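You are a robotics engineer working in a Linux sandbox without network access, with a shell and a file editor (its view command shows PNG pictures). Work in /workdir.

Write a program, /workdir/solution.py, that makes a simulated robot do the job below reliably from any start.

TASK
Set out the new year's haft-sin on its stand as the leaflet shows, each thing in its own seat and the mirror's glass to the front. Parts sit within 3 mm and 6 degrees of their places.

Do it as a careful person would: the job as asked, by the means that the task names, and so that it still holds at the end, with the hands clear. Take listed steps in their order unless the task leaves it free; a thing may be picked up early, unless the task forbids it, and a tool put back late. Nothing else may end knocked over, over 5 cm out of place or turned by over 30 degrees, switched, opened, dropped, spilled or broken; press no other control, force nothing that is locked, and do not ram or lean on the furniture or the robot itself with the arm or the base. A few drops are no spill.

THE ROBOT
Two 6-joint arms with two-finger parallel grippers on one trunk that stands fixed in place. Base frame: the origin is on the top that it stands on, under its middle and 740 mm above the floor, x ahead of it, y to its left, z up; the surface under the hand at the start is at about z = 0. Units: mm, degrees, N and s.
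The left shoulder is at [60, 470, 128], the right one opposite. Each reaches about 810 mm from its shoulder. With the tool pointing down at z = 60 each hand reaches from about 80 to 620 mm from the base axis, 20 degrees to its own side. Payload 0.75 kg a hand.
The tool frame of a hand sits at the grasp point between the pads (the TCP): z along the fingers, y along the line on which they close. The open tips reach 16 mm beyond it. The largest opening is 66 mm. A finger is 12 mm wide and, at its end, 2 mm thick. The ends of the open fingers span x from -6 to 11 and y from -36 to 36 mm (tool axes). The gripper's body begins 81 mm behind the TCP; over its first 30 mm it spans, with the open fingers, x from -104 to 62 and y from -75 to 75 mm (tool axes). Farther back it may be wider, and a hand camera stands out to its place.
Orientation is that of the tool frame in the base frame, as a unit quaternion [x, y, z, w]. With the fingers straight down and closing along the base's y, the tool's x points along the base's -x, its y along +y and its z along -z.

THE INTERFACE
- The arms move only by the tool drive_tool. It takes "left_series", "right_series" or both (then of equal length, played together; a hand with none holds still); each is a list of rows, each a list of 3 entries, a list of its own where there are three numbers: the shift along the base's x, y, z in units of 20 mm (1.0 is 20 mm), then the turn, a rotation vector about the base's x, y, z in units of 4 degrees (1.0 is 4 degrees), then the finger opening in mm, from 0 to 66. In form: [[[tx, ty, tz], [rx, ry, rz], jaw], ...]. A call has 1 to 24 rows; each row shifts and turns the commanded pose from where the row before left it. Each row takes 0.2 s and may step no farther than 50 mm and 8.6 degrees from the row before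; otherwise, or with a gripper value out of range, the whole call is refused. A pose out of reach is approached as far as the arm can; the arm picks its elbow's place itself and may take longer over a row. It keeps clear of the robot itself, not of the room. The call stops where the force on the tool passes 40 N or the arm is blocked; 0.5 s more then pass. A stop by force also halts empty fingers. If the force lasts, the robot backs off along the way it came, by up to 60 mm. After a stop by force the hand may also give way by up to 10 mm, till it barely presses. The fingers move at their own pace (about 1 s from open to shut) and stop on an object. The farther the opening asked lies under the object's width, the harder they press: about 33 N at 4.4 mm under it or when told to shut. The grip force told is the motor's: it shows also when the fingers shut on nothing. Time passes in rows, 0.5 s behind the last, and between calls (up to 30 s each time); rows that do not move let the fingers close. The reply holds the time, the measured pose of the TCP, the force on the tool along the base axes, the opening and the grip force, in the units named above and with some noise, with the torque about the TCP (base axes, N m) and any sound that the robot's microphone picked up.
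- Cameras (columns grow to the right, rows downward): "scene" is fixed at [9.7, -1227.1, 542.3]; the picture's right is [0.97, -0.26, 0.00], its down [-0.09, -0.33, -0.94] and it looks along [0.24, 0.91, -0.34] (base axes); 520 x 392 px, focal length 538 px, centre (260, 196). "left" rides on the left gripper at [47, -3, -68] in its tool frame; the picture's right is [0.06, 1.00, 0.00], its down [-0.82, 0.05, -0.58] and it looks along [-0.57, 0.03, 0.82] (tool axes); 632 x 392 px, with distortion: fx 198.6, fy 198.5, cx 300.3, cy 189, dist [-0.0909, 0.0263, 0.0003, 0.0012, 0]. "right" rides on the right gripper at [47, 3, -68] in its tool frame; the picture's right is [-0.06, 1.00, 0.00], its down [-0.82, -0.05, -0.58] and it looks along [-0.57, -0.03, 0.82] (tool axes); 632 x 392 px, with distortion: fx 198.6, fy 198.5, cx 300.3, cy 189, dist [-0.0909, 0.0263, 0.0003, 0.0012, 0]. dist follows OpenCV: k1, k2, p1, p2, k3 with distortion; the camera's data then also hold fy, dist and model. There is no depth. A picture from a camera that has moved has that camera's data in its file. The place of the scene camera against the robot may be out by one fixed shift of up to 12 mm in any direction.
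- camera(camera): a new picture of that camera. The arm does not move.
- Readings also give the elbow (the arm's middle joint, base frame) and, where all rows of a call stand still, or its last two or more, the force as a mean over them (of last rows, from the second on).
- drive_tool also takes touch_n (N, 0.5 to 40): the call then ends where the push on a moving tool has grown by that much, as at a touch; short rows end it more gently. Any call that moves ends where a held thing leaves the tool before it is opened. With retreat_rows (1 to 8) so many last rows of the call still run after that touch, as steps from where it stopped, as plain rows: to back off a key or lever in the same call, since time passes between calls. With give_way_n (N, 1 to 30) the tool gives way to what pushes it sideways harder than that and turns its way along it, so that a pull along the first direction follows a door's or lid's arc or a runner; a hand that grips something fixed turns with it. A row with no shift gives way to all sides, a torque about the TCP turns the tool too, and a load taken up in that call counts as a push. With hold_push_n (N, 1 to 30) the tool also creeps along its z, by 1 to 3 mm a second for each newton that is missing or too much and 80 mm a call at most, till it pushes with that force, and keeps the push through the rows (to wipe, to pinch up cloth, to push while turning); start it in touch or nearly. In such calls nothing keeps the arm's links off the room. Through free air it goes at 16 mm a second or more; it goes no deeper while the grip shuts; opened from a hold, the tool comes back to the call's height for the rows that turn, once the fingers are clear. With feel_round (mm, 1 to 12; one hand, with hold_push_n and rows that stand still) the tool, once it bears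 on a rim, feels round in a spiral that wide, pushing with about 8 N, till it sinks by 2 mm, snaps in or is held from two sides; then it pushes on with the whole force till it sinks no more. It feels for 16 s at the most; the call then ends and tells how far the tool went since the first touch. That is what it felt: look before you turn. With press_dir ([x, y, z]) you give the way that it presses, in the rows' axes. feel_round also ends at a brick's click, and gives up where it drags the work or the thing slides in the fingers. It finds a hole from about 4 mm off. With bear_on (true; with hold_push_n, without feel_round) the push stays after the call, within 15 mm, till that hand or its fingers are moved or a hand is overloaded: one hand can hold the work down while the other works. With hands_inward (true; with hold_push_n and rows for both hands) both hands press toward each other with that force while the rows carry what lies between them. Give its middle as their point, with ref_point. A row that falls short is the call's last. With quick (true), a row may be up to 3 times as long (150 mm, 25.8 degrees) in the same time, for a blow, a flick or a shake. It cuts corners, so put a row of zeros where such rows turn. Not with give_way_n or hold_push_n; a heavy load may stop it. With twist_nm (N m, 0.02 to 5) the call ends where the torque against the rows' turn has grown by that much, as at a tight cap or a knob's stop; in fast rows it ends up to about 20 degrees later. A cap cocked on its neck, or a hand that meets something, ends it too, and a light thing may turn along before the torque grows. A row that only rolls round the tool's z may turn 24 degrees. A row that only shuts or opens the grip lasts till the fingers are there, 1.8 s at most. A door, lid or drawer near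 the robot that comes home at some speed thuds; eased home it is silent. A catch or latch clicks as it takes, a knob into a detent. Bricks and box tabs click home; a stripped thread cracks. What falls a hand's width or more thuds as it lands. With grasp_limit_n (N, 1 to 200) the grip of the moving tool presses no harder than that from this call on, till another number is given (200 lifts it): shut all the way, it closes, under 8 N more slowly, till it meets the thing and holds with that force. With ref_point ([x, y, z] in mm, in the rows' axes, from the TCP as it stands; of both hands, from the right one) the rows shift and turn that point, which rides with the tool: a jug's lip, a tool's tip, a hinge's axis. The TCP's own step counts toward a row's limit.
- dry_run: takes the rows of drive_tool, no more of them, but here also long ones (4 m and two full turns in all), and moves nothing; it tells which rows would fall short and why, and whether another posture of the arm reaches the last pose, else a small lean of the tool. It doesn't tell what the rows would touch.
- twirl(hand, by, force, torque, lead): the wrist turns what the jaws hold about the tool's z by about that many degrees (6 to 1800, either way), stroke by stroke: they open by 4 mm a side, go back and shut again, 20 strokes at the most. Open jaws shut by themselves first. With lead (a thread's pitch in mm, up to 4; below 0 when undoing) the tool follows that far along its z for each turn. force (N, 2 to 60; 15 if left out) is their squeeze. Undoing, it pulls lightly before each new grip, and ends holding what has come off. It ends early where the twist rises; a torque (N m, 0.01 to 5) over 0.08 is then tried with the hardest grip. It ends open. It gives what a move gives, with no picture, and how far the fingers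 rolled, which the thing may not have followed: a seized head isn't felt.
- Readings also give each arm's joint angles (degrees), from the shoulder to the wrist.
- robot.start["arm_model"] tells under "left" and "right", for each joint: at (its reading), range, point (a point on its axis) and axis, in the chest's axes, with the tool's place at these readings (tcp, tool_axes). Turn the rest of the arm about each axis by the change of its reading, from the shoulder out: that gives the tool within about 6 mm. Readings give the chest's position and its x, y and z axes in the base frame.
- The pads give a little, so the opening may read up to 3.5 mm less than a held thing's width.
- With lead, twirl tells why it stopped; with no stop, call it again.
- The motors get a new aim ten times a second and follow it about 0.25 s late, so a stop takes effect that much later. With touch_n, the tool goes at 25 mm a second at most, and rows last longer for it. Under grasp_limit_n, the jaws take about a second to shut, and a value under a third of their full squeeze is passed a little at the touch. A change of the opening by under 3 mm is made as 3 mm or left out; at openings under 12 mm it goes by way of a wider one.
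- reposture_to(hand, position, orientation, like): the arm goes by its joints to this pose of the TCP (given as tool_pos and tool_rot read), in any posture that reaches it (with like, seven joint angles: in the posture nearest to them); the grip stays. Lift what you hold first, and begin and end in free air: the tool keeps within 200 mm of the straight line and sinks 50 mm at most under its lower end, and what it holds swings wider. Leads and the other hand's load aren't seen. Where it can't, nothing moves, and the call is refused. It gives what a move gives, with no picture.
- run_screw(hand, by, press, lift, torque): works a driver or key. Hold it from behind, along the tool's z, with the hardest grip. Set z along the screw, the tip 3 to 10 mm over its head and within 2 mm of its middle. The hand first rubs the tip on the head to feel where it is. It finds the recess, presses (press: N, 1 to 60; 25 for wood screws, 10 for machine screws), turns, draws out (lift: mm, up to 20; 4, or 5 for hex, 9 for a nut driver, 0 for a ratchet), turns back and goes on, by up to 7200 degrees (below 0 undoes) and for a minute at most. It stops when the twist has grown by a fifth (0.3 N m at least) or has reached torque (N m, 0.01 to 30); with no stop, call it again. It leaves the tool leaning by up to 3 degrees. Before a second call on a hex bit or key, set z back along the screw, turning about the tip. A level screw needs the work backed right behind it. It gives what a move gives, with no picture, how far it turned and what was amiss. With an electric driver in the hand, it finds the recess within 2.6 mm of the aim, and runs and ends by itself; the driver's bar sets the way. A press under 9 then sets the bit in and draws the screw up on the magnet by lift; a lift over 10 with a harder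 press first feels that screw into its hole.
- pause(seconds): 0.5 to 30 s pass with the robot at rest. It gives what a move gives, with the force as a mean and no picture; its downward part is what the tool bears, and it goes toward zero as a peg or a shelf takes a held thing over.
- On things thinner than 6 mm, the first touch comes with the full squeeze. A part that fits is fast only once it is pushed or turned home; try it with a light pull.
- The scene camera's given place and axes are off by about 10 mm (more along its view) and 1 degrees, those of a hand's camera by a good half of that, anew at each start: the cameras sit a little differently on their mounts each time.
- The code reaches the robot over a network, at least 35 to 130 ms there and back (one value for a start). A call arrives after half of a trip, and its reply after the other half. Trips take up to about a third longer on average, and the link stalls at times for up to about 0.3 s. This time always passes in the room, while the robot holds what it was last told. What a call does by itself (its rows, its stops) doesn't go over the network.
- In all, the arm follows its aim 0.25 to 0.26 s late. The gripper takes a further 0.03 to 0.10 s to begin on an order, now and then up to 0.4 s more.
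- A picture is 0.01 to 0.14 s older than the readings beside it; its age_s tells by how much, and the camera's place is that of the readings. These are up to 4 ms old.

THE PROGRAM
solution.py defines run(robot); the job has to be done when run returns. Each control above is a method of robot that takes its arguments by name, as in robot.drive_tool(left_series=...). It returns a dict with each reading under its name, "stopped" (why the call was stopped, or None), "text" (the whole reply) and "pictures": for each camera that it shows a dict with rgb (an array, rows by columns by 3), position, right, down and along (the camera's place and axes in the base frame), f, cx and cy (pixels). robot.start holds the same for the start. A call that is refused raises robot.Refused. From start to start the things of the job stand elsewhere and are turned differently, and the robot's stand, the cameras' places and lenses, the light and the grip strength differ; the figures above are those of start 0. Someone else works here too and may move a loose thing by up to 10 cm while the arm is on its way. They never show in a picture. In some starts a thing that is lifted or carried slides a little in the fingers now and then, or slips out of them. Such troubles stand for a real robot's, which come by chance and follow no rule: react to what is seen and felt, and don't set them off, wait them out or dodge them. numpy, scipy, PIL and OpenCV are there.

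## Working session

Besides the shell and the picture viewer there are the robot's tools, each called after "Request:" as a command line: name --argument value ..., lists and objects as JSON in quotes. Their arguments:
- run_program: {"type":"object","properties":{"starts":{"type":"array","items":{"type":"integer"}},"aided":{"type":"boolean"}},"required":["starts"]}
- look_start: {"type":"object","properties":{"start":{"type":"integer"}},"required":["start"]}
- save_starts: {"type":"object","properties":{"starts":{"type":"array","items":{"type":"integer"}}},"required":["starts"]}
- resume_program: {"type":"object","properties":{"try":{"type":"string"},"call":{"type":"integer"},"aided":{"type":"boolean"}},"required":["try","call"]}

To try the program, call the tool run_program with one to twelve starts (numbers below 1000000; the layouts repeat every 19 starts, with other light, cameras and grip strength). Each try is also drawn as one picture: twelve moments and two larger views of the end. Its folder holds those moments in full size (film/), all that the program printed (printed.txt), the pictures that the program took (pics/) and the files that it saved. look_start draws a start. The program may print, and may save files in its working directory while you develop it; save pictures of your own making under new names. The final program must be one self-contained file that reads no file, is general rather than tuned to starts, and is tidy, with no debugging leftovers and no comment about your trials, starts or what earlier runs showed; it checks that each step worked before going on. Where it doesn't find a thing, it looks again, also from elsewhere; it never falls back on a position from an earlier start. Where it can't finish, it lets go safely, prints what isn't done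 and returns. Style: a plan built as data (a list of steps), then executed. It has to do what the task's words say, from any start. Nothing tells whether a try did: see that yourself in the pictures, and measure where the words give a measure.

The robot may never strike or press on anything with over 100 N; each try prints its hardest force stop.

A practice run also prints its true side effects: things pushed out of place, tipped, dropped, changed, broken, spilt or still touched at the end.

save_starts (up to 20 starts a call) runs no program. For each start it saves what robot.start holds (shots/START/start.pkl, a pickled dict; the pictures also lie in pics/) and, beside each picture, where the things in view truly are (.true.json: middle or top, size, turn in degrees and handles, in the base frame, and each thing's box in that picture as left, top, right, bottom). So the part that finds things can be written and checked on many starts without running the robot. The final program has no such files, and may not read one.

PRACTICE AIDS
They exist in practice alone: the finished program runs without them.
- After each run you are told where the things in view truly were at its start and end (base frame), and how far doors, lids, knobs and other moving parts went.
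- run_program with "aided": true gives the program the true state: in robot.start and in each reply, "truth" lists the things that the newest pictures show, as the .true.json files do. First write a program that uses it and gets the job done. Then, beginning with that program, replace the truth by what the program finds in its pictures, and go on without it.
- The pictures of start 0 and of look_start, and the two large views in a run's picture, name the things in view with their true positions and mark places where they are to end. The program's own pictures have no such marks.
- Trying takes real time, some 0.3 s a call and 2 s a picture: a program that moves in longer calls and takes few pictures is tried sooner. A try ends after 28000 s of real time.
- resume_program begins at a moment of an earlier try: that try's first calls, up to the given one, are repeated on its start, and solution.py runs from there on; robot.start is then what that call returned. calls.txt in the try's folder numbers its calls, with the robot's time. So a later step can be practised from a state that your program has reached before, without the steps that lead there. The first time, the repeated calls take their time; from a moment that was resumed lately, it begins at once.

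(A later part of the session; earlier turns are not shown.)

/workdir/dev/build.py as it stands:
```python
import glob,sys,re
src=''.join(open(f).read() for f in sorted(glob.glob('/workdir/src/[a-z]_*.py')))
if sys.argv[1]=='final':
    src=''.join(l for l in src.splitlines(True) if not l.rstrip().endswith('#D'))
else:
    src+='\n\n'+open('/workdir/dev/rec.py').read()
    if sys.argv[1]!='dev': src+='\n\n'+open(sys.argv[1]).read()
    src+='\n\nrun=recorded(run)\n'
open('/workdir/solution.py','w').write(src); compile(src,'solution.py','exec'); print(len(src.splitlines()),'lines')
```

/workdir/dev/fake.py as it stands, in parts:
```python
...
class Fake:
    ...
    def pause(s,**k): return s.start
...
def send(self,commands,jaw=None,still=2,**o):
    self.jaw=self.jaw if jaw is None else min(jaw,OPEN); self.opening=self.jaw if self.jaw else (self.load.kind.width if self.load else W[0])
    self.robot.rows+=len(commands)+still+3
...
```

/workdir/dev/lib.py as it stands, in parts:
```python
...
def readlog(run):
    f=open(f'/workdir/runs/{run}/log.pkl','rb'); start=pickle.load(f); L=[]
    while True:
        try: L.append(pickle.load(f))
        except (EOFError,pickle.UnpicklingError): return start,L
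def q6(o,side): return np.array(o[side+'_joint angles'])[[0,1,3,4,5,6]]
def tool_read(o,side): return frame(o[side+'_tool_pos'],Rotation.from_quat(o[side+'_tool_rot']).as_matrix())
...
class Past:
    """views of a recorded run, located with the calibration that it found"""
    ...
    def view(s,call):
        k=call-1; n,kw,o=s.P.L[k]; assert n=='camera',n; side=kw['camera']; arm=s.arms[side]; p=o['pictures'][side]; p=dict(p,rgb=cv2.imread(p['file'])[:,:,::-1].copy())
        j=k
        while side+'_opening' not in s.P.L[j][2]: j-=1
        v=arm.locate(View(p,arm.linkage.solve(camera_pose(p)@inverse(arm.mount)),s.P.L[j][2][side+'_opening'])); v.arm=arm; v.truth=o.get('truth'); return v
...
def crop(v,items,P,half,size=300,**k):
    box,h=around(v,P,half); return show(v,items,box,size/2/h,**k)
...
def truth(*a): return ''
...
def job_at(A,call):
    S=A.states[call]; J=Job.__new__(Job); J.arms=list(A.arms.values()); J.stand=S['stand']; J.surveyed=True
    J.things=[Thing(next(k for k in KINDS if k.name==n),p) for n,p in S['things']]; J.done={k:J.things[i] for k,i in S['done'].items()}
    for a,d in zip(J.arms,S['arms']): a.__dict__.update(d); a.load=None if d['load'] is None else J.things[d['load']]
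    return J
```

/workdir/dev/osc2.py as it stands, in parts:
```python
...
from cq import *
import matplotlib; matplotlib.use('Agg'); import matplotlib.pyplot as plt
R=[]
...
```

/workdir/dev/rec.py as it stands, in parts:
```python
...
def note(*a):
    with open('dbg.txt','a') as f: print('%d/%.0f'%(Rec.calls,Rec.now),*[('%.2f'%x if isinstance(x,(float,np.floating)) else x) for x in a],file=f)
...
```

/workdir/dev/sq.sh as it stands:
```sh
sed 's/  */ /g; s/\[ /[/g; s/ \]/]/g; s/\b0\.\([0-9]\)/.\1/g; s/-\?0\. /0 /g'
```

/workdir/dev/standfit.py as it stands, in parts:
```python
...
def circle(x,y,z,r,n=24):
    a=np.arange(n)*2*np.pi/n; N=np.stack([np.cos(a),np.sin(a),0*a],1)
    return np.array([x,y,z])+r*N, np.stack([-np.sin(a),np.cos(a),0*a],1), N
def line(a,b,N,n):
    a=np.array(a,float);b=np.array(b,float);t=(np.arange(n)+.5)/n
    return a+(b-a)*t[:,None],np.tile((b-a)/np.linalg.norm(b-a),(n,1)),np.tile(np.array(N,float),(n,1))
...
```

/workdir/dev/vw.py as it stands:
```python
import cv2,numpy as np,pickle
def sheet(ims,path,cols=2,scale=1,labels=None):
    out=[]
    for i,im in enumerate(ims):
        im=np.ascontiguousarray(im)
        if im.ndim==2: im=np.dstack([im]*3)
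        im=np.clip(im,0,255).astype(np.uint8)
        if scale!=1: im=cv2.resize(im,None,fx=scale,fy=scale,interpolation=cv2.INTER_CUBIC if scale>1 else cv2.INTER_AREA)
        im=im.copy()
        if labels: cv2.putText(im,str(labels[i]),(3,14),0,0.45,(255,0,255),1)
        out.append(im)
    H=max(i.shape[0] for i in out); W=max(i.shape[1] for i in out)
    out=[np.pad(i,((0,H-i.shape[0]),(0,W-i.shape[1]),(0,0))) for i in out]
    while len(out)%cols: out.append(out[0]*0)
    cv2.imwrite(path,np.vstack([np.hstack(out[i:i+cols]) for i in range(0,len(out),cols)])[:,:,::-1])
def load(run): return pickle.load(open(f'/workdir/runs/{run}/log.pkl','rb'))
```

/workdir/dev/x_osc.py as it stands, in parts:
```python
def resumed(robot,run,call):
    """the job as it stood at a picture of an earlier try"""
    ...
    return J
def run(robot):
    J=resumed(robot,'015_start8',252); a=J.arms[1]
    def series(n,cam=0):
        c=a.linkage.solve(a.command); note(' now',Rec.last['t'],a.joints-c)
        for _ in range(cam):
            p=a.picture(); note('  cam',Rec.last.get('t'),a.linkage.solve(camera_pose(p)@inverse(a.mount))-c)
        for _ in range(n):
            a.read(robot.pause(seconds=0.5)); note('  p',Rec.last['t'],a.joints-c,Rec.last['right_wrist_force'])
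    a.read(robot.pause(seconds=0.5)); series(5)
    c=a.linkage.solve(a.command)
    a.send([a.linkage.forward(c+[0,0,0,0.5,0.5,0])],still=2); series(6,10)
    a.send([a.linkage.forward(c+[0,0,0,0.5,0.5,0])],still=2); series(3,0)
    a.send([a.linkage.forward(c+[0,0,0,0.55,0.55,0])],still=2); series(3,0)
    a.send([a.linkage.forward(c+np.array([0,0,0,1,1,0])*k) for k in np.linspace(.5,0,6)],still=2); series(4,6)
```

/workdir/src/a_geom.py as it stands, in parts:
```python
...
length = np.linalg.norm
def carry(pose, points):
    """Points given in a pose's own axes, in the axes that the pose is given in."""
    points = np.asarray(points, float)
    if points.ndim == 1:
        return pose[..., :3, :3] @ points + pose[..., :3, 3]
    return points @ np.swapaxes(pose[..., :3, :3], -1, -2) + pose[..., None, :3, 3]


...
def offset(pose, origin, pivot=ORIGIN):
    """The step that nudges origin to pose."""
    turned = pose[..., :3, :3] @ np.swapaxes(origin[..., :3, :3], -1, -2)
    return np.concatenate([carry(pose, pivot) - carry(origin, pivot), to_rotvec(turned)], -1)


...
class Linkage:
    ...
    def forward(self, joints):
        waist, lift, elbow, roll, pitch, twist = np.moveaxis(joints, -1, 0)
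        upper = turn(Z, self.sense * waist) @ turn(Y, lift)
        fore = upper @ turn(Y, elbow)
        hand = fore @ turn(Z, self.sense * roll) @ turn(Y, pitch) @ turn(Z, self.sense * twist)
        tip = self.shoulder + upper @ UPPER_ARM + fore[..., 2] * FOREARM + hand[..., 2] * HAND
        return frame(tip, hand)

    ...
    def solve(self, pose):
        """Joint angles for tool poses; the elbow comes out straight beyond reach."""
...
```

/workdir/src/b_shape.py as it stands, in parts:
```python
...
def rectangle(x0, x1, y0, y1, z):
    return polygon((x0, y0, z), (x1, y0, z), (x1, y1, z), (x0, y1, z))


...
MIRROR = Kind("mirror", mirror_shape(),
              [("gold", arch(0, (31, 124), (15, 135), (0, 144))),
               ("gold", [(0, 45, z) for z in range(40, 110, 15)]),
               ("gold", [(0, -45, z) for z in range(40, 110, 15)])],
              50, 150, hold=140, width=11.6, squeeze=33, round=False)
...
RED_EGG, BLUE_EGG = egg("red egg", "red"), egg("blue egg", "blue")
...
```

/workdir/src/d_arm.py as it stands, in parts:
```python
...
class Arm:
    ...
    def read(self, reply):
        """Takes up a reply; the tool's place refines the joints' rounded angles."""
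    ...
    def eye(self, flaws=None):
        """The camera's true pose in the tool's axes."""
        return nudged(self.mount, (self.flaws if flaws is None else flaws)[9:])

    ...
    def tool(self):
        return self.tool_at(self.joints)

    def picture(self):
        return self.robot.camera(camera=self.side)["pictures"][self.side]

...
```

```bash
cd /workdir && cat > dev/plot.py <<'E'
import cv2,numpy as np
def scat(x,y,c=None,lim=None,title='',size=300,crange=None):
    im=np.full((size,size,3),255,np.uint8); x0,x1,y0,y1=lim or (min(x),max(x),min(y),max(y))
    P=lambda a,b:(int((a-x0)/(x1-x0)*(size-1)),int((y1-b)/(y1-y0)*(size-1)))
    cv2.line(im,P(0,y0),P(0,y1),(200,200,200)); cv2.line(im,P(x0,0),P(x1,0),(200,200,200))
    lo,hi=crange or ((min(c),max(c)) if c is not None else (0,1)); lut=cv2.applyColorMap(np.arange(256,dtype=np.uint8)[None],cv2.COLORMAP_JET)[0][:,::-1]
    for i,(a,b) in enumerate(zip(x,y)): cv2.circle(im,P(a,b),2,(0,0,0) if c is None else [int(k) for k in lut[int(np.clip((c[i]-lo)/(hi-lo+1e-9),0,1)*255)]],-1)
    cv2.putText(im,title,(4,12),0,.42,(0,0,0)); cv2.putText(im,'x %g..%g y %g..%g'%(x0,x1,y0,y1),(4,size-5),0,.38,(90,90,90)); cv2.rectangle(im,(0,0),(size-1,size-1),(0,0,0)); return im
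E
python - <<'E'
s=open('/workdir/dev/osc2.py').read()
s=s.replace("import matplotlib; matplotlib.use('Agg'); import matplotlib.pyplot as plt","from plot import scat")
s=s[:s.index('fig,ax')]+'''ims=[[],[]]
for pat in ['mirror','bowl','stick','egg']:
    S=[r for r in R if re.search(pat,r[0])]; Q=np.array([r[1] for r in S]); D=np.array([r[2] for r in S]); dq=np.array([r[3] for r in S])
    ims[0].append(scat(D[:,2],D[:,4],Q[:,2],(-1.5,1.5,-1.5,1.5),pat+' elbow vs pitch resid',crange=(45,130)))
    ims[1].append(scat(dq[:,3],D[:,3],Q[:,2],(-1,1,-1,1),'roll dq vs resid',crange=(45,130)))
sheet(ims[0]+ims[1],'v/a.png',4)
'''
open('/workdir/dev/osc2.py','w').write(s)
E
python dev/osc2.py
```

```text
(no output)
```

View /workdir/v/a.png

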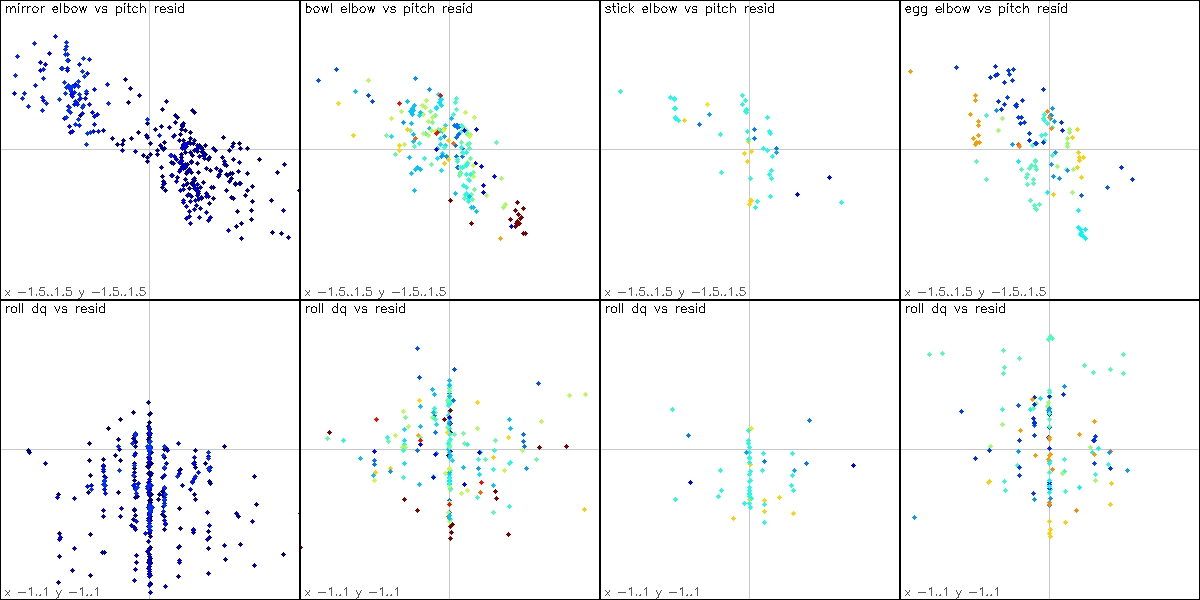

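```bash
cd /workdir && python - <<'E'
s=open('/workdir/dev/x_osc.py').read()
open('/workdir/dev/resume.py','w').write(s[:s.index('def run(')])
open('/workdir/dev/x_osc.py','w').write('''def run(robot):
    J=resumed(robot,'015_start8',252); a=J.arms[1]
    c=a.linkage.solve(a.command); a.read(robot.pause(seconds=0.5)); q0=a.joints.copy(); note(c,q0-c)
    for j,amp in ((1,1.2),(2,1.2),(4,.8),(3,.8)):
        for k in (-.33,-.67,-1,-.67,-.33,0,.33,.67,1,.67,.33,0):
            a.send([a.linkage.forward(c+np.eye(6)[j]*amp*k)],still=2); note(j,amp*k,(a.joints-q0)[1:5])
''')
b=open('/workdir/dev/build.py').read()
b=b.replace("src+='\\n\\n'+open('/workdir/dev/rec.py').read()","src+='\\n\\n'+open('/workdir/dev/rec.py').read()+open('/workdir/dev/resume.py').read()")
open('/workdir/dev/build.py','w').write(b)
E
python dev/build.py dev/x_osc.py
```

```text
1555 lines
```

Request:
resume_program --try "015_start8" --call 252

```text
start 8: the program ran to its end; ended at 489 s after 49 calls; force stops 0; side effects: hs mirror is still touched; picture: runs/017_start8/film.png
truly, at the start (base frame, mm): white sumac bowl middle [445.0, -299.0, 27.0], turned -111.0 degrees; blue coin bowl middle [158.0, 331.0, 19.0], turned -73.0 degrees; small purple bowl middle [324.0, -388.0, 19.0], turned 147.0 degrees; pink pudding bowl middle [246.0, -211.0, 23.0], turned -26.0 degrees; teal sprout bowl middle [265.0, 235.0, 37.0], turned -90.0 degrees; green oleaster bowl middle [355.0, -215.0, 27.0], turned -90.0 degrees; small red apple middle [168.0, 148.0, 20.0], turned 72.0 degrees; garlic bulb middle [426.0, -216.0, 26.0], turned -135.0 degrees; red wooden egg middle [337.0, 223.0, 30.0], turned 132.0 degrees; blue wooden egg middle [301.0, 339.0, 30.0], turned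 79.0 degrees; arched mirror middle [505.0, -275.0, 81.0], turned -90.0 degrees; brass candlestick middle [443.0, 463.0, 34.0], turned 179.0 degrees; red candle middle [510.0, -65.0, 49.0], turned -90.0 degrees; brass candlestick middle [512.0, 7.0, 40.0], turned -149.0 degrees; red candle middle [510.0, -135.0, 49.0], turned -90.0 degrees; haft-sin stand middle [336.0, 10.0, 24.0], turned -90.0 degrees
truly, at the end (base frame, mm): white sumac bowl middle [445.0, -299.0, 27.0], turned -111.0 degrees; small yellow bowl middle [77.0, 124.0, 17.0], turned -62.0 degrees; blue coin bowl middle [158.0, 331.0, 19.0], turned -73.0 degrees; small purple bowl middle [324.0, -388.0, 18.0], turned 146.0 degrees; pink pudding bowl middle [246.0, -211.0, 23.0], turned -26.0 degrees; teal sprout bowl middle [265.0, 235.0, 37.0], turned -90.0 degrees; green oleaster bowl middle [355.0, -215.0, 27.0], turned -90.0 degrees; small red apple middle [168.0, 148.0, 20.0], turned 72.0 degrees; garlic bulb middle [426.0, -216.0, 26.0], turned -135.0 degrees; red wooden egg middle [337.0, 223.0, 30.0], turned 132.0 degrees; blue wooden egg middle [301.0, 339.0, 30.0], turned 79.0 degrees; arched mirror middle [412.0, 11.0, 134.0], turned -90.0 degrees; brass candlestick middle [413.0, -111.0, 67.0], turned 82.0 degrees; red candle middle [413.0, 131.0, 127.0], turned -107.0 degrees; brass candlestick middle [413.0, 131.0, 67.0], turned -173.0 degrees; red candle middle [413.0, -111.0, 127.0], turned -79.0 degrees
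```

```bash
cd /workdir; cat runs/017_start8/dbg.txt | cut -d' ' -f2- | sh dev/sq.sh | paste - - - -
```

```text
[47.02 37.66 37.45 18.39 83.68 -41.87] [-.05 .87 1.17 .09 .14 -.33]	1 -.40 [-.02 .23 -.29 -.17]	1 -.80 [-.06 .28 -.09 .01]	1 -1.20 [.01 -.64 -.19 .35]
1 -.80 [.01 -.53 -.19 .06]	1 -.40 [0 -.55 -.19 .04]	1 .00 [-.01 -.52 -.29 -.02]	1 .40 [.79 -.72 -.28 .49]
1 .80 [.74 -.46 -.28 -.3]	1 1.20 [1.36 -.53 -.28 .18]	1 .80 [1.37 -.97 -.27 .23]	1 .40 [1.47 -1.13 -.19 .69]
1 .00 [1.32 -.79 -.28 .14]	2 -.40 [1.25 -.73 -.29 -.1]	2 -.80 [1.45 -1.59 -.28 .52]	2 -1.20 [1.33 -1.43 -.28 .21]
2 -.80 [.89 -.44 -.27 -.54]	2 -.40 [.83 -.33 -.28 -.29]	2 .00 [.71 .4 -.27 -.57]	2 .40 [.67 .74 -.07 -.55]
2 .80 [.76 .57 -.07 .08]	2 1.20 [.58 1.53 -.07 -.67]	2 .80 [.63 1.38 -.07 -.38]	2 .40 [.76 .43 -.07 .15]
2 .00 [.75 -.15 -.07 .07]	4 -.26 [.68 -.04 -.08 -.53]	4 -.54 [.74 -.18 -.07 -.46]	4 -.80 [.67 .14 -.07 -1.25]
4 -.54 [.57 .92 -.07 -1.67]	4 -.26 [.59 .53 -.07 -.98]	4 .00 [.72 -.05 -.07 .13]	4 .26 [.65 .07 -.07 .09]
4 .54 [.57 .91 -.08 -.07]	4 .80 [.55 .85 -.27 .27]	4 .54 [.56 .76 -.27 .28]	4 .26 [.57 .39 -.27 .4]
4 .00 [.63 -.02 -.27 .32]	3 -.26 [.72 -.67 -.27 .47]	3 -.54 [.57 .14 -.57 -.45]	3 -.80 [.65 -.23 -.87 .19]
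3 -.54 [.64 -.24 -.87 .2]	3 -.26 [.73 -.63 -.87 .44]	3 .00 [.7 -.63 -.38 .46]	3 .26 [.51 .21 -.17 -.61]
3 .54 [.6 .19 -.09 -.22]	3 .80 [.7 -.71 .39 .38]	3 .54 [.65 -.65 .4 .36]	3 .26 [.63 -.55 .11 .18]
3 .00 [.57 -.44 .01 .16]	end cpu .85		
```

```bash
cd /workdir && python - <<'E' | sh dev/sq.sh
import sys; sys.path.insert(0,'/workdir/dev')
from lib import *
start,L=readlog('017_start8'); K=Past('015_start8').arms['right'].linkage
for n,kw,o in L[36:]:
    q=q6(o,'right'); print(q,np.array(o['right_tool_pos']),offset(K.forward(q),tool_read(o,'right')),o['right_wrist_force'],np.round(kw['right_series'][0][:2],3).ravel())
print(L[40][2]['text'])
E
```

```text
[47. 39.2 38.6 18.2 84.1 -42.1] [415.8 3.1 206.4] [.47 -.08 -.36 -.09 -.01 .04] [-6.7, -7.6, -6.0] [.03 .03 .02 .05 -.04 -.02]
[47. 39.3 38. 18.2 84.3 -42.] [416.6 3.7 209.3] [.12 -.16 -.8 -.13 .07 -.01] [-9.5, -9.8, -7.5] [.03 -.03 -.01 -.04 -.05 -.02]
[47. 39.1 38.8 17.9 83.4 -42.1] [418.1 4. 206.6] [.21 -.36 -.33 -.1 .12 0.] [5.9, 7.9, 1.4] [.04 -.03 -.01 -.04 -.05 -.02]
[47. 39.2 38.4 17.6 84. -42.1] [418. 2.5 207.] [.32 -.19 -.24 -.04 -.08 0.] [-7.0, -7.8, -7.1] [.03 -.03 -.01 -.04 -.05 -.02]
[47. 39.2 38.4 17.6 84. -42.1] [417.8 2.6 207.2] [.52 -.29 -.44 -.04 -.08 0.] [-5.4, -5.2, -5.4] [-.03 .03 .01 .04 .05 .02]
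[47. 39.2 38. 17.6 84.3 -42.] [417.9 2.7 208.4] [.27 -.51 .5 -.05 -.05 .02] [-8.3, -9.0, -7.3] [-.04 .03 .01 .04 .05 .02]
[47. 39.2 38. 18.1 84.3 -41.9] [416.7 3.5 209.2] [.18 -.27 .22 .05 -.05 -.05] [-8.8, -8.0, -7.4] [-.03 .03 .01 .04 .05 .02]
[47. 39. 38.9 18.3 83.3 -41.8] [417.3 5.1 207.3] [-.01 -.64 -.08 -.08 .09 .03] [9.7, 10.3, 3.0] [-.03 .03 .01 .04 .05 .02]
[47.1 39.1 38.8 18.4 83.6 -41.8] [415.9 4.7 206.2] [-.17 .14 .38 -.02 -.04 .08] [-3.7, -5.0, -4.7] [-.04 .03 .01 .04 .05 .02]
[47.1 39.2 37.9 18.9 84.2 -41.9] [414.9 5.5 210.6] [-.54 .38 .4 .06 -.08 .09] [-10.2, -10.2, -8.0] [-.03 .03 .01 .04 .05 .02]
[47.1 39.2 38. 18.9 84.2 -41.9] [414.8 5.4 210.8] [-.57 .33 -.41 -.09 .07 .11] [.2, -.6, -2.4] [.03 -.03 -.01 -.04 -.05 -.02]
[47.1 39.2 38.1 18.6 84. -41.9] [415.6 5.2 210.3] [-.27 .24 -.64 -.06 -.04 .02] [.1, -1.2, -3.2] [.04 -.03 -.01 -.04 -.05 -.02]
[47.1 39.1 38.2 18.5 84. -41.9] [415.5 5. 210.1] [-.14 -.01 -.13 -.13 -.11 -0.] [4.6, 6.3, 1.8] [.03 -.03 -.01 -.04 -.05 -.02]
t: 479.3
left_tool_pos: [318.2, 75.8, 163.2]
left_tool_rot: [.275, .921, -.112, .254]
left_wrist_force: [-1.4, 1.0, .6]
left_mean force: [-.32, 1.34, -.13]
left_wrist_torque: [-.01, .0, -.05]
left_opening: 22.6
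left_finger_force: .1
left_joint angles: [61.3, 4.7, .0, 102.7, -15.9, 43.3, 36.7]
left_elbow: [100.0, 396.1, 421.9]
right_tool_pos: [417.8, 2.6, 207.2]
right_tool_rot: [.69, -.689, -.16, -.151]
right_wrist_force: [-5.4, -5.2, -5.4]
right_mean force: [-5.18, -5.23, -5.82]
right_wrist_torque: [.01, -.15, -.03]
right_opening: 11.3
right_finger_force: 33.6
right_joint angles: [47.0, 39.2, .0, 38.4, 17.6, 84.0, -42.1]
right_elbow: [220.9, -297.9, 322.9]
right joints allow a turn about the tool's z of: [210.0, -130.0]
chest position: [-.0, -.0, 127.9]
chest axes: [[1.0, .0, .0], [.0, 1.0, .0], [.0, .0, 1.0]]
```

```bash
cd /workdir && cat > dev/x_osc.py <<'E'
def run(robot):
    J=resumed(robot,'015_start8',252); a=J.arms[1]
    a.read(robot.pause(seconds=0.5)); q0=a.joints.copy()
    def go(tag,rows):
        o=robot.drive_tool(right_series=[[list(np.array(r[:3])/20),list(np.array(r[3:])/4),0] for r in rows]+[[[0,0,0],[0,0,0],0]]*2); a.read(o)
        F=o['right_mean force']; note(tag,(a.joints-q0)[1:5].round(1),'%.1f'%((F[0]*.68+F[1]*.73)))
    for k in range(4): go('zero',[[0]*6])
    for k in range(8): go('tiny',[[0,0,.01,0,0,0]])
    for k in range(12): go('z.2',[[0,0,.2,0,0,0]])
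    for k in range(12): go('out.2',[[.136*(1 if k<6 else -1),.146*(1 if k<6 else -1),0,0,0,0]])
    for k in range(8): go('z+-1',[[0,0,(-1)**k,0,0,0]])
    for k in range(8): go('tang+-1',[[.73*(-1)**k,-.68*(-1)**k,0,0,0,0]])
    for k in range(8): go('rz+-.3',[[0,0,0,0,0,.3*(-1)**k]])
    for k in range(8): go('back',[[1.46,-1.36,0,0,0,0],[-1.46,1.36,0,0,0,0]])
E
python dev/build.py dev/x_osc.py
```

```text
1563 lines
```

Request:
resume_program --try "015_start8" --call 252

```text
start 8: the program ran to its end; ended at 513 s after 69 calls; force stops 0; side effects: hs mirror is still touched; picture: runs/018_start8/film.png
truly, at the start (base frame, mm): white sumac bowl middle [445.0, -299.0, 27.0], turned -111.0 degrees; blue coin bowl middle [158.0, 331.0, 19.0], turned -73.0 degrees; small purple bowl middle [324.0, -388.0, 19.0], turned 147.0 degrees; pink pudding bowl middle [246.0, -211.0, 23.0], turned -26.0 degrees; teal sprout bowl middle [265.0, 235.0, 37.0], turned -90.0 degrees; green oleaster bowl middle [355.0, -215.0, 27.0], turned -90.0 degrees; small red apple middle [168.0, 148.0, 20.0], turned 72.0 degrees; garlic bulb middle [426.0, -216.0, 26.0], turned -135.0 degrees; red wooden egg middle [337.0, 223.0, 30.0], turned 132.0 degrees; blue wooden egg middle [301.0, 339.0, 30.0], turned 79.0 degrees; arched mirror middle [505.0, -275.0, 81.0], turned -90.0 degrees; brass candlestick middle [443.0, 463.0, 34.0], turned 179.0 degrees; red candle middle [510.0, -65.0, 49.0], turned -90.0 degrees; brass candlestick middle [512.0, 7.0, 40.0], turned -149.0 degrees; red candle middle [510.0, -135.0, 49.0], turned -90.0 degrees; haft-sin stand middle [336.0, 10.0, 24.0], turned -90.0 degrees
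truly, at the end (base frame, mm): white sumac bowl middle [445.0, -299.0, 27.0], turned -111.0 degrees; small yellow bowl middle [77.0, 124.0, 17.0], turned -62.0 degrees; blue coin bowl middle [158.0, 331.0, 19.0], turned -73.0 degrees; small purple bowl middle [324.0, -388.0, 18.0], turned 146.0 degrees; pink pudding bowl middle [246.0, -211.0, 23.0], turned -26.0 degrees; teal sprout bowl middle [265.0, 235.0, 37.0], turned -90.0 degrees; green oleaster bowl middle [355.0, -215.0, 27.0], turned -90.0 degrees; small red apple middle [168.0, 148.0, 20.0], turned 72.0 degrees; garlic bulb middle [426.0, -216.0, 26.0], turned -135.0 degrees; red wooden egg middle [337.0, 223.0, 30.0], turned 132.0 degrees; blue wooden egg middle [301.0, 339.0, 30.0], turned 79.0 degrees; arched mirror middle [412.0, 10.0, 140.0], turned -90.0 degrees; brass candlestick middle [413.0, -111.0, 67.0], turned 82.0 degrees; red candle middle [413.0, 131.0, 127.0], turned -107.0 degrees; brass candlestick middle [413.0, 131.0, 67.0], turned -173.0 degrees; red candle middle [413.0, -111.0, 127.0], turned -79.0 degrees
```

```bash
cd /workdir; cat runs/018_start8/dbg.txt | cut -d' ' -f2- | sh dev/sq.sh | paste - - - -
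```

```text
zero [0 0 0 0.] -11.0	zero [0 0 0 -0.] -10.5	zero [0 0 0 -0.] -9.7	zero [.1 -.1 0 0.] -9.3
tiny [.1 -.1 0 0.] -9.1	tiny [.1 -.2 0 0.] -8.2	tiny [.1 -.2 0 0.] -8.3	tiny [.1 -.2 0 0.] -7.7
tiny [.2 -.2 0 .1] -7.6	tiny [.2 -.2 0 .1] -6.7	tiny [.2 -.2 0 .1] -6.5	tiny [.2 -.2 0 .1] -6.0
z.2 [.2 -.3 0 0.] -5.7	z.2 [.2 -.3 0 0.] -5.5	z.2 [.2 -.3 0 .1] -6.8	z.2 [.2 -.4 0 .3] -11.4
z.2 [.2 -.4 0 .3] -3.2	z.2 [.2 -.4 0 .3] -3.2	z.2 [.3 -.4 0 .2] -2.9	z.2 [.3 -.4 0 .2] -2.9
z.2 [.3 -.4 0 .2] -2.6	z.2 [.3 -.4 0 .3] -6.9	z.2 [.3 -.6 0 .6] -13.8	z.2 [.4 -1.2 0 .9] -15.8
out.2 [.4 -1.2 0 .8] -10.3	out.2 [.5 -1.3 0 .9] -14.1	out.2 [.5 -1.3 0 .9] -13.8	out.2 [.5 -1.3 0 .9] -12.8
out.2 [.5 -1.3 0 .9] -12.2	out.2 [.5 -1.4 0 .9] -11.3	out.2 [.5 -1.3 0 .8] -7.3	out.2 [.5 -1.3 0 .7] -.3
out.2 [.5 -1.2 0 .7] .3	out.2 [.5 -1.2 0 .7] .0	out.2 [.5 -1.2 0 .7] 3.8	out.2 [.5 -1.3 0 .7] -5.7
z+-1 [.6 -1.4 0 1.] -14.8	z+-1 [.6 -1.3 0 .9] -2.7	z+-1 [.8 -2. 0 1.4] -15.9	z+-1 [.6 -1.7 0 1.] 2.2
z+-1 [.7 -1.8 0 1.1] 4.7	z+-1 [.7 -1.7 0 1.] 2.4	z+-1 [.7 -1.8 0 1.1] -4.8	z+-1 [.7 -1.7 0 1.1] -1.6
tang+-1 [.7 -1.8 0 1.] -3.2	tang+-1 [.7 -1.7 0 .7] 3.9	tang+-1 [.7 -1.4 0 .7] 3.3	tang+-1 [.7 -1.2 0 .7] 7.6
tang+-1 [.7 -1.2 0 .7] -.3	tang+-1 [.7 -1.2 0 .6] 2.7	tang+-1 [.6 -1.1 0 .6] 2.5	tang+-1 [.7 -1.2 0 .7] -7.9
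rz+-.3 [.7 -1.3 0 .7] -8.6	rz+-.3 [.7 -1.2 0 .7] -2.4	rz+-.3 [.7 -1.1 0 .7] 3.1	rz+-.3 [.7 -1.1 0 .7] 4.4
rz+-.3 [.7 -1.1 0 .7] 4.1	rz+-.3 [.7 -1.1 0 .7] 4.0	rz+-.3 [.7 -1.2 0 .7] -4.1	rz+-.3 [.7 -1.2 0 .7] -4.9
back [.7 -1.3 0 .7] -5.9	back [.8 -1.4 0 1.1] -12.2	back [.7 -1.4 0 1.] -2.5	back [.7 -1.3 0 .9] -.0
back [.7 -1.3 0 .7] 1.9	back [.7 -1.2 0 .7] 6.5	back [.7 -1.2 0 .7] 5.5	back [.7 -1.3 0 .7] 4.5
end cpu .85			
```

```bash
cd /workdir && cat > dev/x_osc.py <<'E'
def run(robot):
    J=resumed(robot,'015_start8',284); a=J.arms[1]; w=J.arms[0]
    def T(): w.picture(); return truth(MIRROR,J.stand)
    a.read(robot.pause(seconds=0.5)); note(T(),a.joints)
    o=robot.drive_tool(right_series=[[[0,0,0],[0,0,0],0]]*3,hold_push_n=4,feel_round=5,press_dir=[0,0,-1]); a.read(o)
    note(o['text'][:900],o['stopped']); note(T(),a.joints)
    o=robot.drive_tool(right_series=[[[0,0,0],[0,0,0],0]]*3); a.read(o); note(T(),a.joints,o['right_wrist_force'])
    o=robot.drive_tool(right_series=[[[0,0,0],[0,0,0],24]]*6); a.read(o); note(T(),a.joints,o['right_wrist_force'])
E
python dev/build.py dev/x_osc.py
```

```text
1557 lines
```

Request:
resume_program --try "015_start8" --call 284 --aided true

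```text
start 8: the program ran to its end; ended at 490 s after 8 calls; force stops 0; side effects: none; picture: runs/019_start8/film.png
truly, at the start (base frame, mm): white sumac bowl middle [445.0, -299.0, 27.0], turned -111.0 degrees; blue coin bowl middle [158.0, 331.0, 19.0], turned -73.0 degrees; small purple bowl middle [324.0, -388.0, 19.0], turned 147.0 degrees; pink pudding bowl middle [246.0, -211.0, 23.0], turned -26.0 degrees; teal sprout bowl middle [265.0, 235.0, 37.0], turned -90.0 degrees; green oleaster bowl middle [355.0, -215.0, 27.0], turned -90.0 degrees; small red apple middle [168.0, 148.0, 20.0], turned 72.0 degrees; garlic bulb middle [426.0, -216.0, 26.0], turned -135.0 degrees; red wooden egg middle [337.0, 223.0, 30.0], turned 132.0 degrees; blue wooden egg middle [301.0, 339.0, 30.0], turned 79.0 degrees; arched mirror middle [505.0, -275.0, 81.0], turned -90.0 degrees; brass candlestick middle [443.0, 463.0, 34.0], turned 179.0 degrees; red candle middle [510.0, -65.0, 49.0], turned -90.0 degrees; brass candlestick middle [512.0, 7.0, 40.0], turned -149.0 degrees; red candle middle [510.0, -135.0, 49.0], turned -90.0 degrees; haft-sin stand middle [336.0, 10.0, 24.0], turned -90.0 degrees
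truly, at the end (base frame, mm): white sumac bowl middle [445.0, -299.0, 27.0], turned -111.0 degrees; small yellow bowl middle [77.0, 124.0, 17.0], turned -62.0 degrees; blue coin bowl middle [158.0, 331.0, 19.0], turned -73.0 degrees; small purple bowl middle [324.0, -388.0, 18.0], turned 146.0 degrees; pink pudding bowl middle [246.0, -211.0, 23.0], turned -26.0 degrees; teal sprout bowl middle [265.0, 235.0, 37.0], turned -90.0 degrees; green oleaster bowl middle [355.0, -215.0, 27.0], turned -90.0 degrees; small red apple middle [168.0, 148.0, 20.0], turned 72.0 degrees; garlic bulb middle [426.0, -216.0, 26.0], turned -135.0 degrees; red wooden egg middle [337.0, 223.0, 30.0], turned 132.0 degrees; blue wooden egg middle [301.0, 339.0, 30.0], turned 79.0 degrees; arched mirror middle [412.0, 10.0, 102.0], turned -90.0 degrees; brass candlestick middle [413.0, -111.0, 67.0], turned 82.0 degrees; red candle middle [413.0, 131.0, 127.0], turned -107.0 degrees; brass candlestick middle [413.0, 132.0, 67.0], turned -173.0 degrees; red candle middle [413.0, -111.0, 127.0], turned -79.0 degrees
```

```bash
cd /workdir; grep -v "^left_\|^chest" runs/019_start8/dbg.txt
```

```text
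2/469 T 415,12,41 t0 [ 46.77  37.14  46.09  19.29  77.32 -43.7 ]
3/486 t: 485.8
right_tool_pos: [417.8, 0.9, 175.1]
right_tool_rot: [0.688, -0.688, -0.18, -0.145]
right_wrist_force: [9.4, 10.2, 6.0]
right_mean force: [0.73, 0.95, 6.3]
right_wrist_torque: [-0.35, 0.02, -0.07]
right_opening: 11.6
right_finger_force: 33.2
right_joint angles: [46.1, 37.7, 0.0, 47.6, 20.7, 77.6, -45.4]
right_elbow: [220.0, -304.2, 329.0]
right joints allow a turn about the tool's z of: [220.0, -130.0]
the right tool went since the first touch: [-0.2, -4.3, -14.0]
4/486 T 413,9,27 t2 [ 46.08  37.71  47.59  20.69  77.58 -45.4 ]
6/487 T 413,9,27 t2 [ 46.08  37.7   47.61  20.69  77.51 -45.5 ] [5.8, 6.2, 2.8]
8/490 T 412,10,27 t0 [ 46.09  37.69  47.61  20.69  77.61 -45.5 ] [-3.2, -2.5, -0.2]
8/490 end cpu 0.85
```

```bash
cd /workdir && sed -n '/STEP left candlestick/,/STEP right candlestick/p' runs/015_start9/dbg.txt | grep -v " line " | sh dev/sq.sh | cut -c1-170; sed -n '/STEP garlic/,$p' runs/015_start4/dbg.txt | grep -v -E " line |route|drift" | sh dev/sq.sh | cut -c1-170; sed -n '/STEP garlic/,$p' runs/015_start1/dbg.txt | grep -E "load|shut|down" | sh dev/sq.sh | cut -c1-170; python - <<'E'
import sys; sys.path.insert(0,'/workdir/dev')
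from lib import *
s,L=readlog('015_start9')
for n,kw,o in L[83:86]: print(n,o.get('left_opening'),o.get('left_finger_force'),o['text'][-300:] if o['stopped'] else '')
print(L[86][2]['truth'][0] if isinstance(L[86][2]['truth'],list) else L[86][2]['truth'].keys())
E
```

```text
78/125 STEP left candlestick
78/125 choose candlestick left .53 direct .53 11.40 lean 10.00 None
78/125 route right 39.06 [55.06 161.04] [213. -44. 217.] [213. -44. 217.] [280 -450 260.] [280 -450 260.]
79/160 stance [0.] [42.4 18.72 94.8 -.44 59.61 5.15]
79/160 route left 16.65 [166.7 32.65] [284. 448. 261.] [284. 448. 261.] [395. 156. 119.] [395. 156. 119.]
81/165 watch candlestick .75 133 .64 [.1 .63 -.24 -.17 .26 -0.] [393.77 157.75 7.52] T 389,162,6 t0
82/167 glide [-.14 -.24 -.12 -.08 .04 .06]
83/167 watch candlestick .82 161 .57 [.27 .25 -.42 -.02 -.07 -0.] [394.11 157.97 7.1] T 389,162,6 t0
84/169 glide [-.55 -.9 -.4 -.13 -.29 -.2]
85/172 shut 19.80 22.30
86/174 FAILED the left arm was stopped: stopped in row 9 (left hand): the held thing left the tool; the commanded pose is now the measured one
90/179 STEP right candlestick
555/929 STEP garlic
555/929 choose garlic left 11.18 direct 11.18 inf lean 15.00 None
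555/929 stance [3.42] [45.16 50.39 48.73 -5.78 67.9 2.33]
558/938 watch garlic .52 39 .93 [1.4 .3 1.51 .09 .02 -0.] [508.74 46.35 7.3] T 500,52,6 t0
559/940 glide [-.55 .54 -3.51 .13 -.05 -.18]
560/940 watch garlic .55 42 .92 [-.08 .21 .6 .01 0 -0.] [508.66 46.56 7.9] T 500,52,6 t0
561/942 glide [-.76 -.79 .21 .09 .12 -.28]
562/944 shut 39.20 16.10
564/947 load .61 51 30/32 [.26 -.14 -.49 .01 -.33 .01] [4.11 -.14 10.36] T 500,54,42 t0
564/947 stance [inf] [67.05 38.97 64.43 4.33 66.4 -38.98]
564/947 FAILED the left hand has no room for the garlic
568/952 STEP apple
568/952 choose apple left 5.50 direct 5.50 inf lean .00 None
568/952 stance [.01] [10.81 14.54 107.74 -4.61 59.7 -2.35]
571/958 watch apple .84 87 .94 [.13 .14 1.42 -.23 .33 0.] [440.24 407.24 9.58] T 431,411,6 t0
572/960 glide [1. .35 1.24 -.02 .34 .09]
573/960 watch apple .86 100 .94 [.1 -.02 .43 .02 .01 0.] [440.33 407.23 10.01] T 431,411,6 t0
574/962 glide [.18 -.05 -.2 -.13 .29 .13]
575/965 shut 40.70 16.00
577/967 load .92 108 72/73 [-.48 .59 .67 .09 .29 -.02] [2.02 .59 10.99] T 431,413,44 t0
577/967 stance [6.49] [62.33 20.33 94.66 -4.63 66.98 -.56]
580/977 load .64 9 8/12 [.98 .28 -1.64 -.04 2.47 -0.] [3. .87 9.34] T 263,100,74 t0
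580/977 aim [2.92 -8.36] up 29.58 tilt 2.86
584/981 load .82 98 64/72 [.16 -.2 .45 .12 -.73 -.01] [3.16 .67 9.79] T 263,96,50 t4
584/981 aim [.09 1.38] up 6.83 tilt 2.05
587/984 load .97 38 30/34 [-.99 -.11 .73 -.05 .52 .02] [2.17 .56 10.52] T 263,96,51 t4
587/984 aim [-.21 .41] up 6.56 tilt .74
590/988 load .00 0 0/2 [.83 .32 -1.18 -.07 .21 -.01] [3. .87 9.34] T 262,100,27 t0
590/988 FAILED the apple can't be made out in the left hand
596/999 end cpu 96.00
624/975 shut 39.40 15.10
626/978 load .49 32 13/17 [-1.52 .01 -1.31 -.01 .2 0.] [1.82 .01 9.78] T 434,-112,44 t0
637/999 shut 39.70 15.60
639/1002 load .95 109 74/76 [-.24 -.37 .28 .3 .22 -.01] [3.72 -.37 10.91] T 507,410,44 t0
642/1010 load .88 14 12/13 [1.03 .87 -.9 -.37 -.14 .02] [4.74 .49 10.] T 262,151,73 t0
648/1017 load .72 83 61/62 [-.36 -.58 .09 .07 .35 .01] [4.38 -.08 10.09] T 262,147,52 t1
651/1021 load .00 0 0/0 [-.42 .08 .54 0 -.43 -.02] [3.96 0 10.63] T 260,150,26 t2
drive_tool 43.7 0.1 
drive_tool 19.8 22.3 
drive_tool 0.0 6.1 ght_elbow: [-17.0, -479.0, 423.9]
left joints allow a turn about the tool's z of: [180.0, -170.0]
chest position: [-0.0, -0.1, 128.0]
chest axes: [[1.0, 0.0, 0.0], [0.0, 1.0, 0.0], [0.0, 0.0, 1.0]]
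stopped in row 9 (left hand): the held thing left the tool; the commanded pose is now the measured one
{'name': 'white sumac bowl', 'centre': [238.0, -348.0, 27.0], 'size': [57.0, 57.0, 41.0], 'yaw': -12.0, 'tilt': 0, 'foot_top_z': [6.0, 47.0]}
```

```bash
cd /workdir && sed -n '/STEP blue egg/,/STEP red egg/p' runs/015_start4/dbg.txt | grep -E "load|shut|down|watch|aim" | sh dev/sq.sh | cut -c1-130 | grep -v -E "^3[2-7][0-9]/.* (aim|load)"; echo; grep -h " down " runs/015*/dbg.txt | sh dev/sq.sh | awk '{printf "%s %s %s %s|", $3,$5,$6,$7}' | tr -d '[]'; echo; grep -A12 "STEP right candlestick" runs/015_start9/dbg.txt | grep watch | sh dev/sq.sh
```

```text
302/530 watch blue egg .94 187 .90 [-.34 1.95 2.11 -.26 -.11 -0.] [449.01 290.98 11.27] T 440,295,9 t0
304/532 watch blue egg .88 193 .83 [-.1 .4 .33 -.06 0 -0.] [448.91 291.36 11.6] T 440,295,9 t0
306/537 shut 35.20 19.80
308/539 load .32 78 59/61 [.25 .55 -1.74 -.03 .34 .01] [3.19 .55 11.09] T 441,295,44 t6
312/552 load .30 72 52/72 [.39 .72 -.41 -.24 .32 .05] [3.57 1.27 10.67] T 337,-81,54 t6
312/552 aim [2.24 -5.18] up 25.93 tilt 1.00
327/570 down 4.75 seen [-.92 .49 5.16] tilt 3.84
344/590 down 4.22 seen [-.08 .87 4.5] tilt .95
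363/612 down 9.09 seen [1.02 -1.59 8.88] tilt 5.13
381/631 load .75 179 139/139 [.45 .08 .3 .13 .11 -.06] [2.87 1.43 10.75] T 337,-82,38 t1
381/631 aim [.21 .14] up 6.32 tilt 1.06
385/638 load .77 175 135/109 [-.02 -.02 -.56 -.21 -.63 .07] [2.85 1.42 10.19] T 336,-82,28 t1
385/638 down 1.81 seen [.34 .18 1.95] tilt .47

1.17 -.56 .13 1.54|.10 -.03 -.77 .4|17.17 .16 .2 17.36|16.98 1.62 1.64 17.33|17.37 4.13 1.4 17.3|17.15 2.74 2.83 17.36|17.07 -.75 -.27 17.34|17.50 2.3 .9 17.46|.58 -.21 -.52 .52|.07 -.72 .84 -.07|.24 .39 .69 .5|.97 -.16 .47 .77|2.79 -.56 1.01 3.06|.87 .19 -.16 .67|.46 -.48 -.78 .3|.67 .11 .08 .46|.52 -.8 .57 .7|-.59 -.04 .02 .47|1.71 .53 -.11 1.94|2.22 2.29 -2.62 1.47|2.16 1.56 -.11 1.21|.83 .56 1.22 .67|.17 -.32 -.6 .41|.74 -.72 .47 .44|.71 .81 2.11 .98|.67 -.99 .5 .39|4.75 -.92 .49 5.16|4.22 -.08 .87 4.5|9.09 1.02 -1.59 8.88|1.81 .34 .18 1.95|1.88 .13 .04 .94|.55 -.34 -.79 .53|.27 .23 .48 .25|.76 -.09 .7 .68|1.55 .36 1.13 1.08|.00 -.26 .57 .7|1.01 .34 -1.38 1.31|-.62 -2.37 -2.16 .97|1.22 .78 1.25 1.37|.50 -.18 -.12 .52|.49 -.17 .36 .49|17.74 .9 1.7 17.41|4.02 -1. .61 4.06|17.50 .6 3.51 17.4|4.33 -1.6 .94 3.95|4.17 -.87 .11 4.21|4.14 -2.61 1.28 3.9|.71 -.92 -.61 .77|.10 .03 .51 .47|.68 -.21 1.84 .58|.39 -.57 .63 .66|1.18 -.42 -.66 1.46|.92 .37 -.01 .93|1.68 .17 -.12 .94|.33 -.68 -.77 .69|.29 -.21 .45 .53|.39 .2 -.56 .75|.61 -.36 .06 .26|.90 .9 -.91 .69|.96 -1.48 .48 1.13|.42 -.09 -.12 .21|17.05 4.32 2.06 17.34|4.01 .34 -.32 3.82|17.36 3.77 3.43 17.31|17.30 1.78 4.65 17.44|4.00 -.63 -.12 3.94|17.53 2.97 2.22 17.41|1.10 .63 .52 1.71|8.23 -2.03 3. 8.27|8.10 -.67 3.54 8.24|.29 .64 -.74 .41|.40 -.03 -.49 .46|.28 -.14 .42 .59|.78 -.14 -.25 .83|-.36 -.61 -1.1 .19|6.45 3.23 3.61 9.13|.67 .13 -.52 1.02|.27 .25 -.36 -.04|-.49 .55 .83 -.56|
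92/182 watch candlestick .83 126 .80 [.08 .37 -.28 -.03 .16 -0.] [394.02 158.31 6.81] T 389,163,6 t0
94/185 watch candlestick .77 135 .67 [.22 -.01 -.15 .02 .06 0.] [394.18 158.32 6.67] T 389,163,6 t0
```

```bash
cd /workdir && python - <<'E' | sh dev/sq.sh
import sys; sys.path.insert(0,'/workdir/dev')
from lib import *
A=Past('015_start4'); ims=[]
for c,nxt in ((304,308),(308,312),(312,None),(381,385)):
    J=job_at(A,c); v=A.view(c); arm=v.arm; t=[t for t in J.things if t.kind is BLUE_EGG][0]
    pose=t.pose if not arm.load else v.tool@arm.grip
    ims.append(crop(v,[],carry(pose,Z*24),45,300)); ims.append(crop(v,[(BLUE_EGG.shape,pose)],carry(pose,Z*24),45,300))
sheet(ims,'v/a.png',4)
E
grep -E "^3(1[2-9]|2|3|4)[0-9]*/.*load" runs/015_start4/dbg.txt | sh dev/sq.sh | cut -c1-120
```

```text
312/552 load .30 72 52/72 [.39 .72 -.41 -.24 .32 .05] [3.57 1.27 10.67] T 337,-81,54 t6
324/566 load .52 125 102/115 [-.7 .56 1.02 .48 -.47 -.24] [2.87 1.83 11.69] T 337,-84,33 t6
327/570 load .53 126 99/140 [.3 -.24 -.74 2.59 -.09 -1.33] [3.16 1.59 10.95] T 337,-83,28 t5
329/572 load .73 175 146/149 [-.11 -.2 .72 .45 -.08 -.22] [3.06 1.4 11.66] T 337,-83,37 t5
335/579 load .74 178 150/142 [-.25 .37 -.01 .06 .01 -.03] [2.8 1.77 11.66] T 337,-84,36 t1
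340/584 load .74 178 149/154 [0 -.17 .08 -.03 -.05 .02] [2.8 1.6 11.74] T 337,-84,37 t1
344/590 load .74 172 142/135 [.2 .31 -.55 .19 .08 -.11] [3. 1.91 11.19] T 337,-83,30 t1
346/592 load .73 177 143/133 [-.02 -.23 .1 -.09 .23 .06] [2.99 1.68 11.29] T 336,-83,40 t1
```

View /workdir/v/a.png

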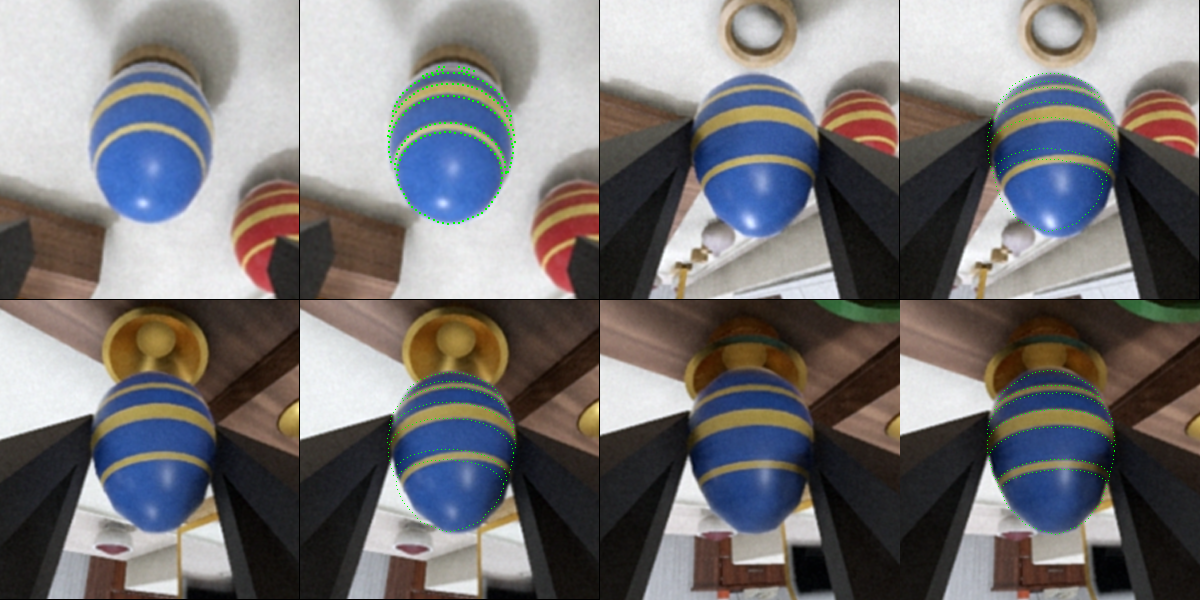

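```bash
cd /workdir && cat > dev/moved.py <<'E'
"""moved.py RUN...: things that changed place while no hand was shut"""
import sys; sys.path.insert(0,'/workdir/dev')
from lib import *
for pat in sys.argv[1:]:
  for d in sorted(glob.glob('/workdir/runs/'+pat+'*')):
    run=d[14:]; start,L=readlog(run); txt=open(d+'/dbg.txt').read(); steps=[(int(a),b) for a,b in re.findall(r'(\d+)/\d+ STEP (.*)',txt)]
    known=[]; hands={}; held=0
    for i,(n,kw,o) in enumerate([('s',{},start)]+L):
        for s in ('left','right'):
            if s+'_tool_pos' in o:
                hands[s]=np.array(o[s+'_tool_pos'])
                if o[s+'_finger_force']>5:
                    for k in known:
                        if length(k['c'][:2]-hands[s][:2])<40 and k['c'][2]<hands[s][2]+10 and hands[s][2]-k['c'][2]<90: k['held']=1
        if n not in('camera','s'): continue
        for t in o.get('truth') or []:
            c=np.array(t['centre']); same=[k for k in known if k['name']==t['name']]; k=min(same,key=lambda k:length(k['c']-c)) if same else None
            if k is None or (len(same)<2 and ('candle' in t['name']) and length(k['c']-c)>5 and i<78): known.append(dict(name=t['name'],c=c,i=i,held=0)); continue
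            if length(k['c']-c)>5 and not any(x['held'] for x in same): print(run,t['name'],k['c'],'->',c,'tilt',t['tilt'],'calls',k['i'],i,'in step',[b for a,b in steps if a<=i][-1:],'hand dist',min(length(h-c) for h in hands.values()).round())
            k.update(c=c,i=i)
E
python dev/moved.py 013 015 | sh dev/sq.sh; grep -h -B3 "FAILED the candlestick isn" runs/015_start1/dbg.txt | sh dev/sq.sh | cut -c1-150
```

```text
013_start8 teal sprout bowl [265. 235. 37.] -> [270 275. 37.] tilt 0 calls 247 251 in step ['pudding bowl'] hand dist 88.0
015_start1 brass candlestick [510 348. 40.] -> [465. 309. 40.] tilt 0 calls 77 81 in step ['right candlestick'] hand dist 98.0
79/162 stance [.02] [14.42 24.23 85.39 1.51 68.28 -16.92]
79/162 route left 17.16 [167.31 33.16] [287. 448. 261.] [287. 448. 261.] [517. 344. 118.] [517. 344. 118.]
81/166 watch candlestick .16 27 .00 [4.2 -7.6 .73 .35 .49 0.] [519.05 338.02 7.73] T 465,309,6 t0
81/166 FAILED the candlestick isn't where it was
```

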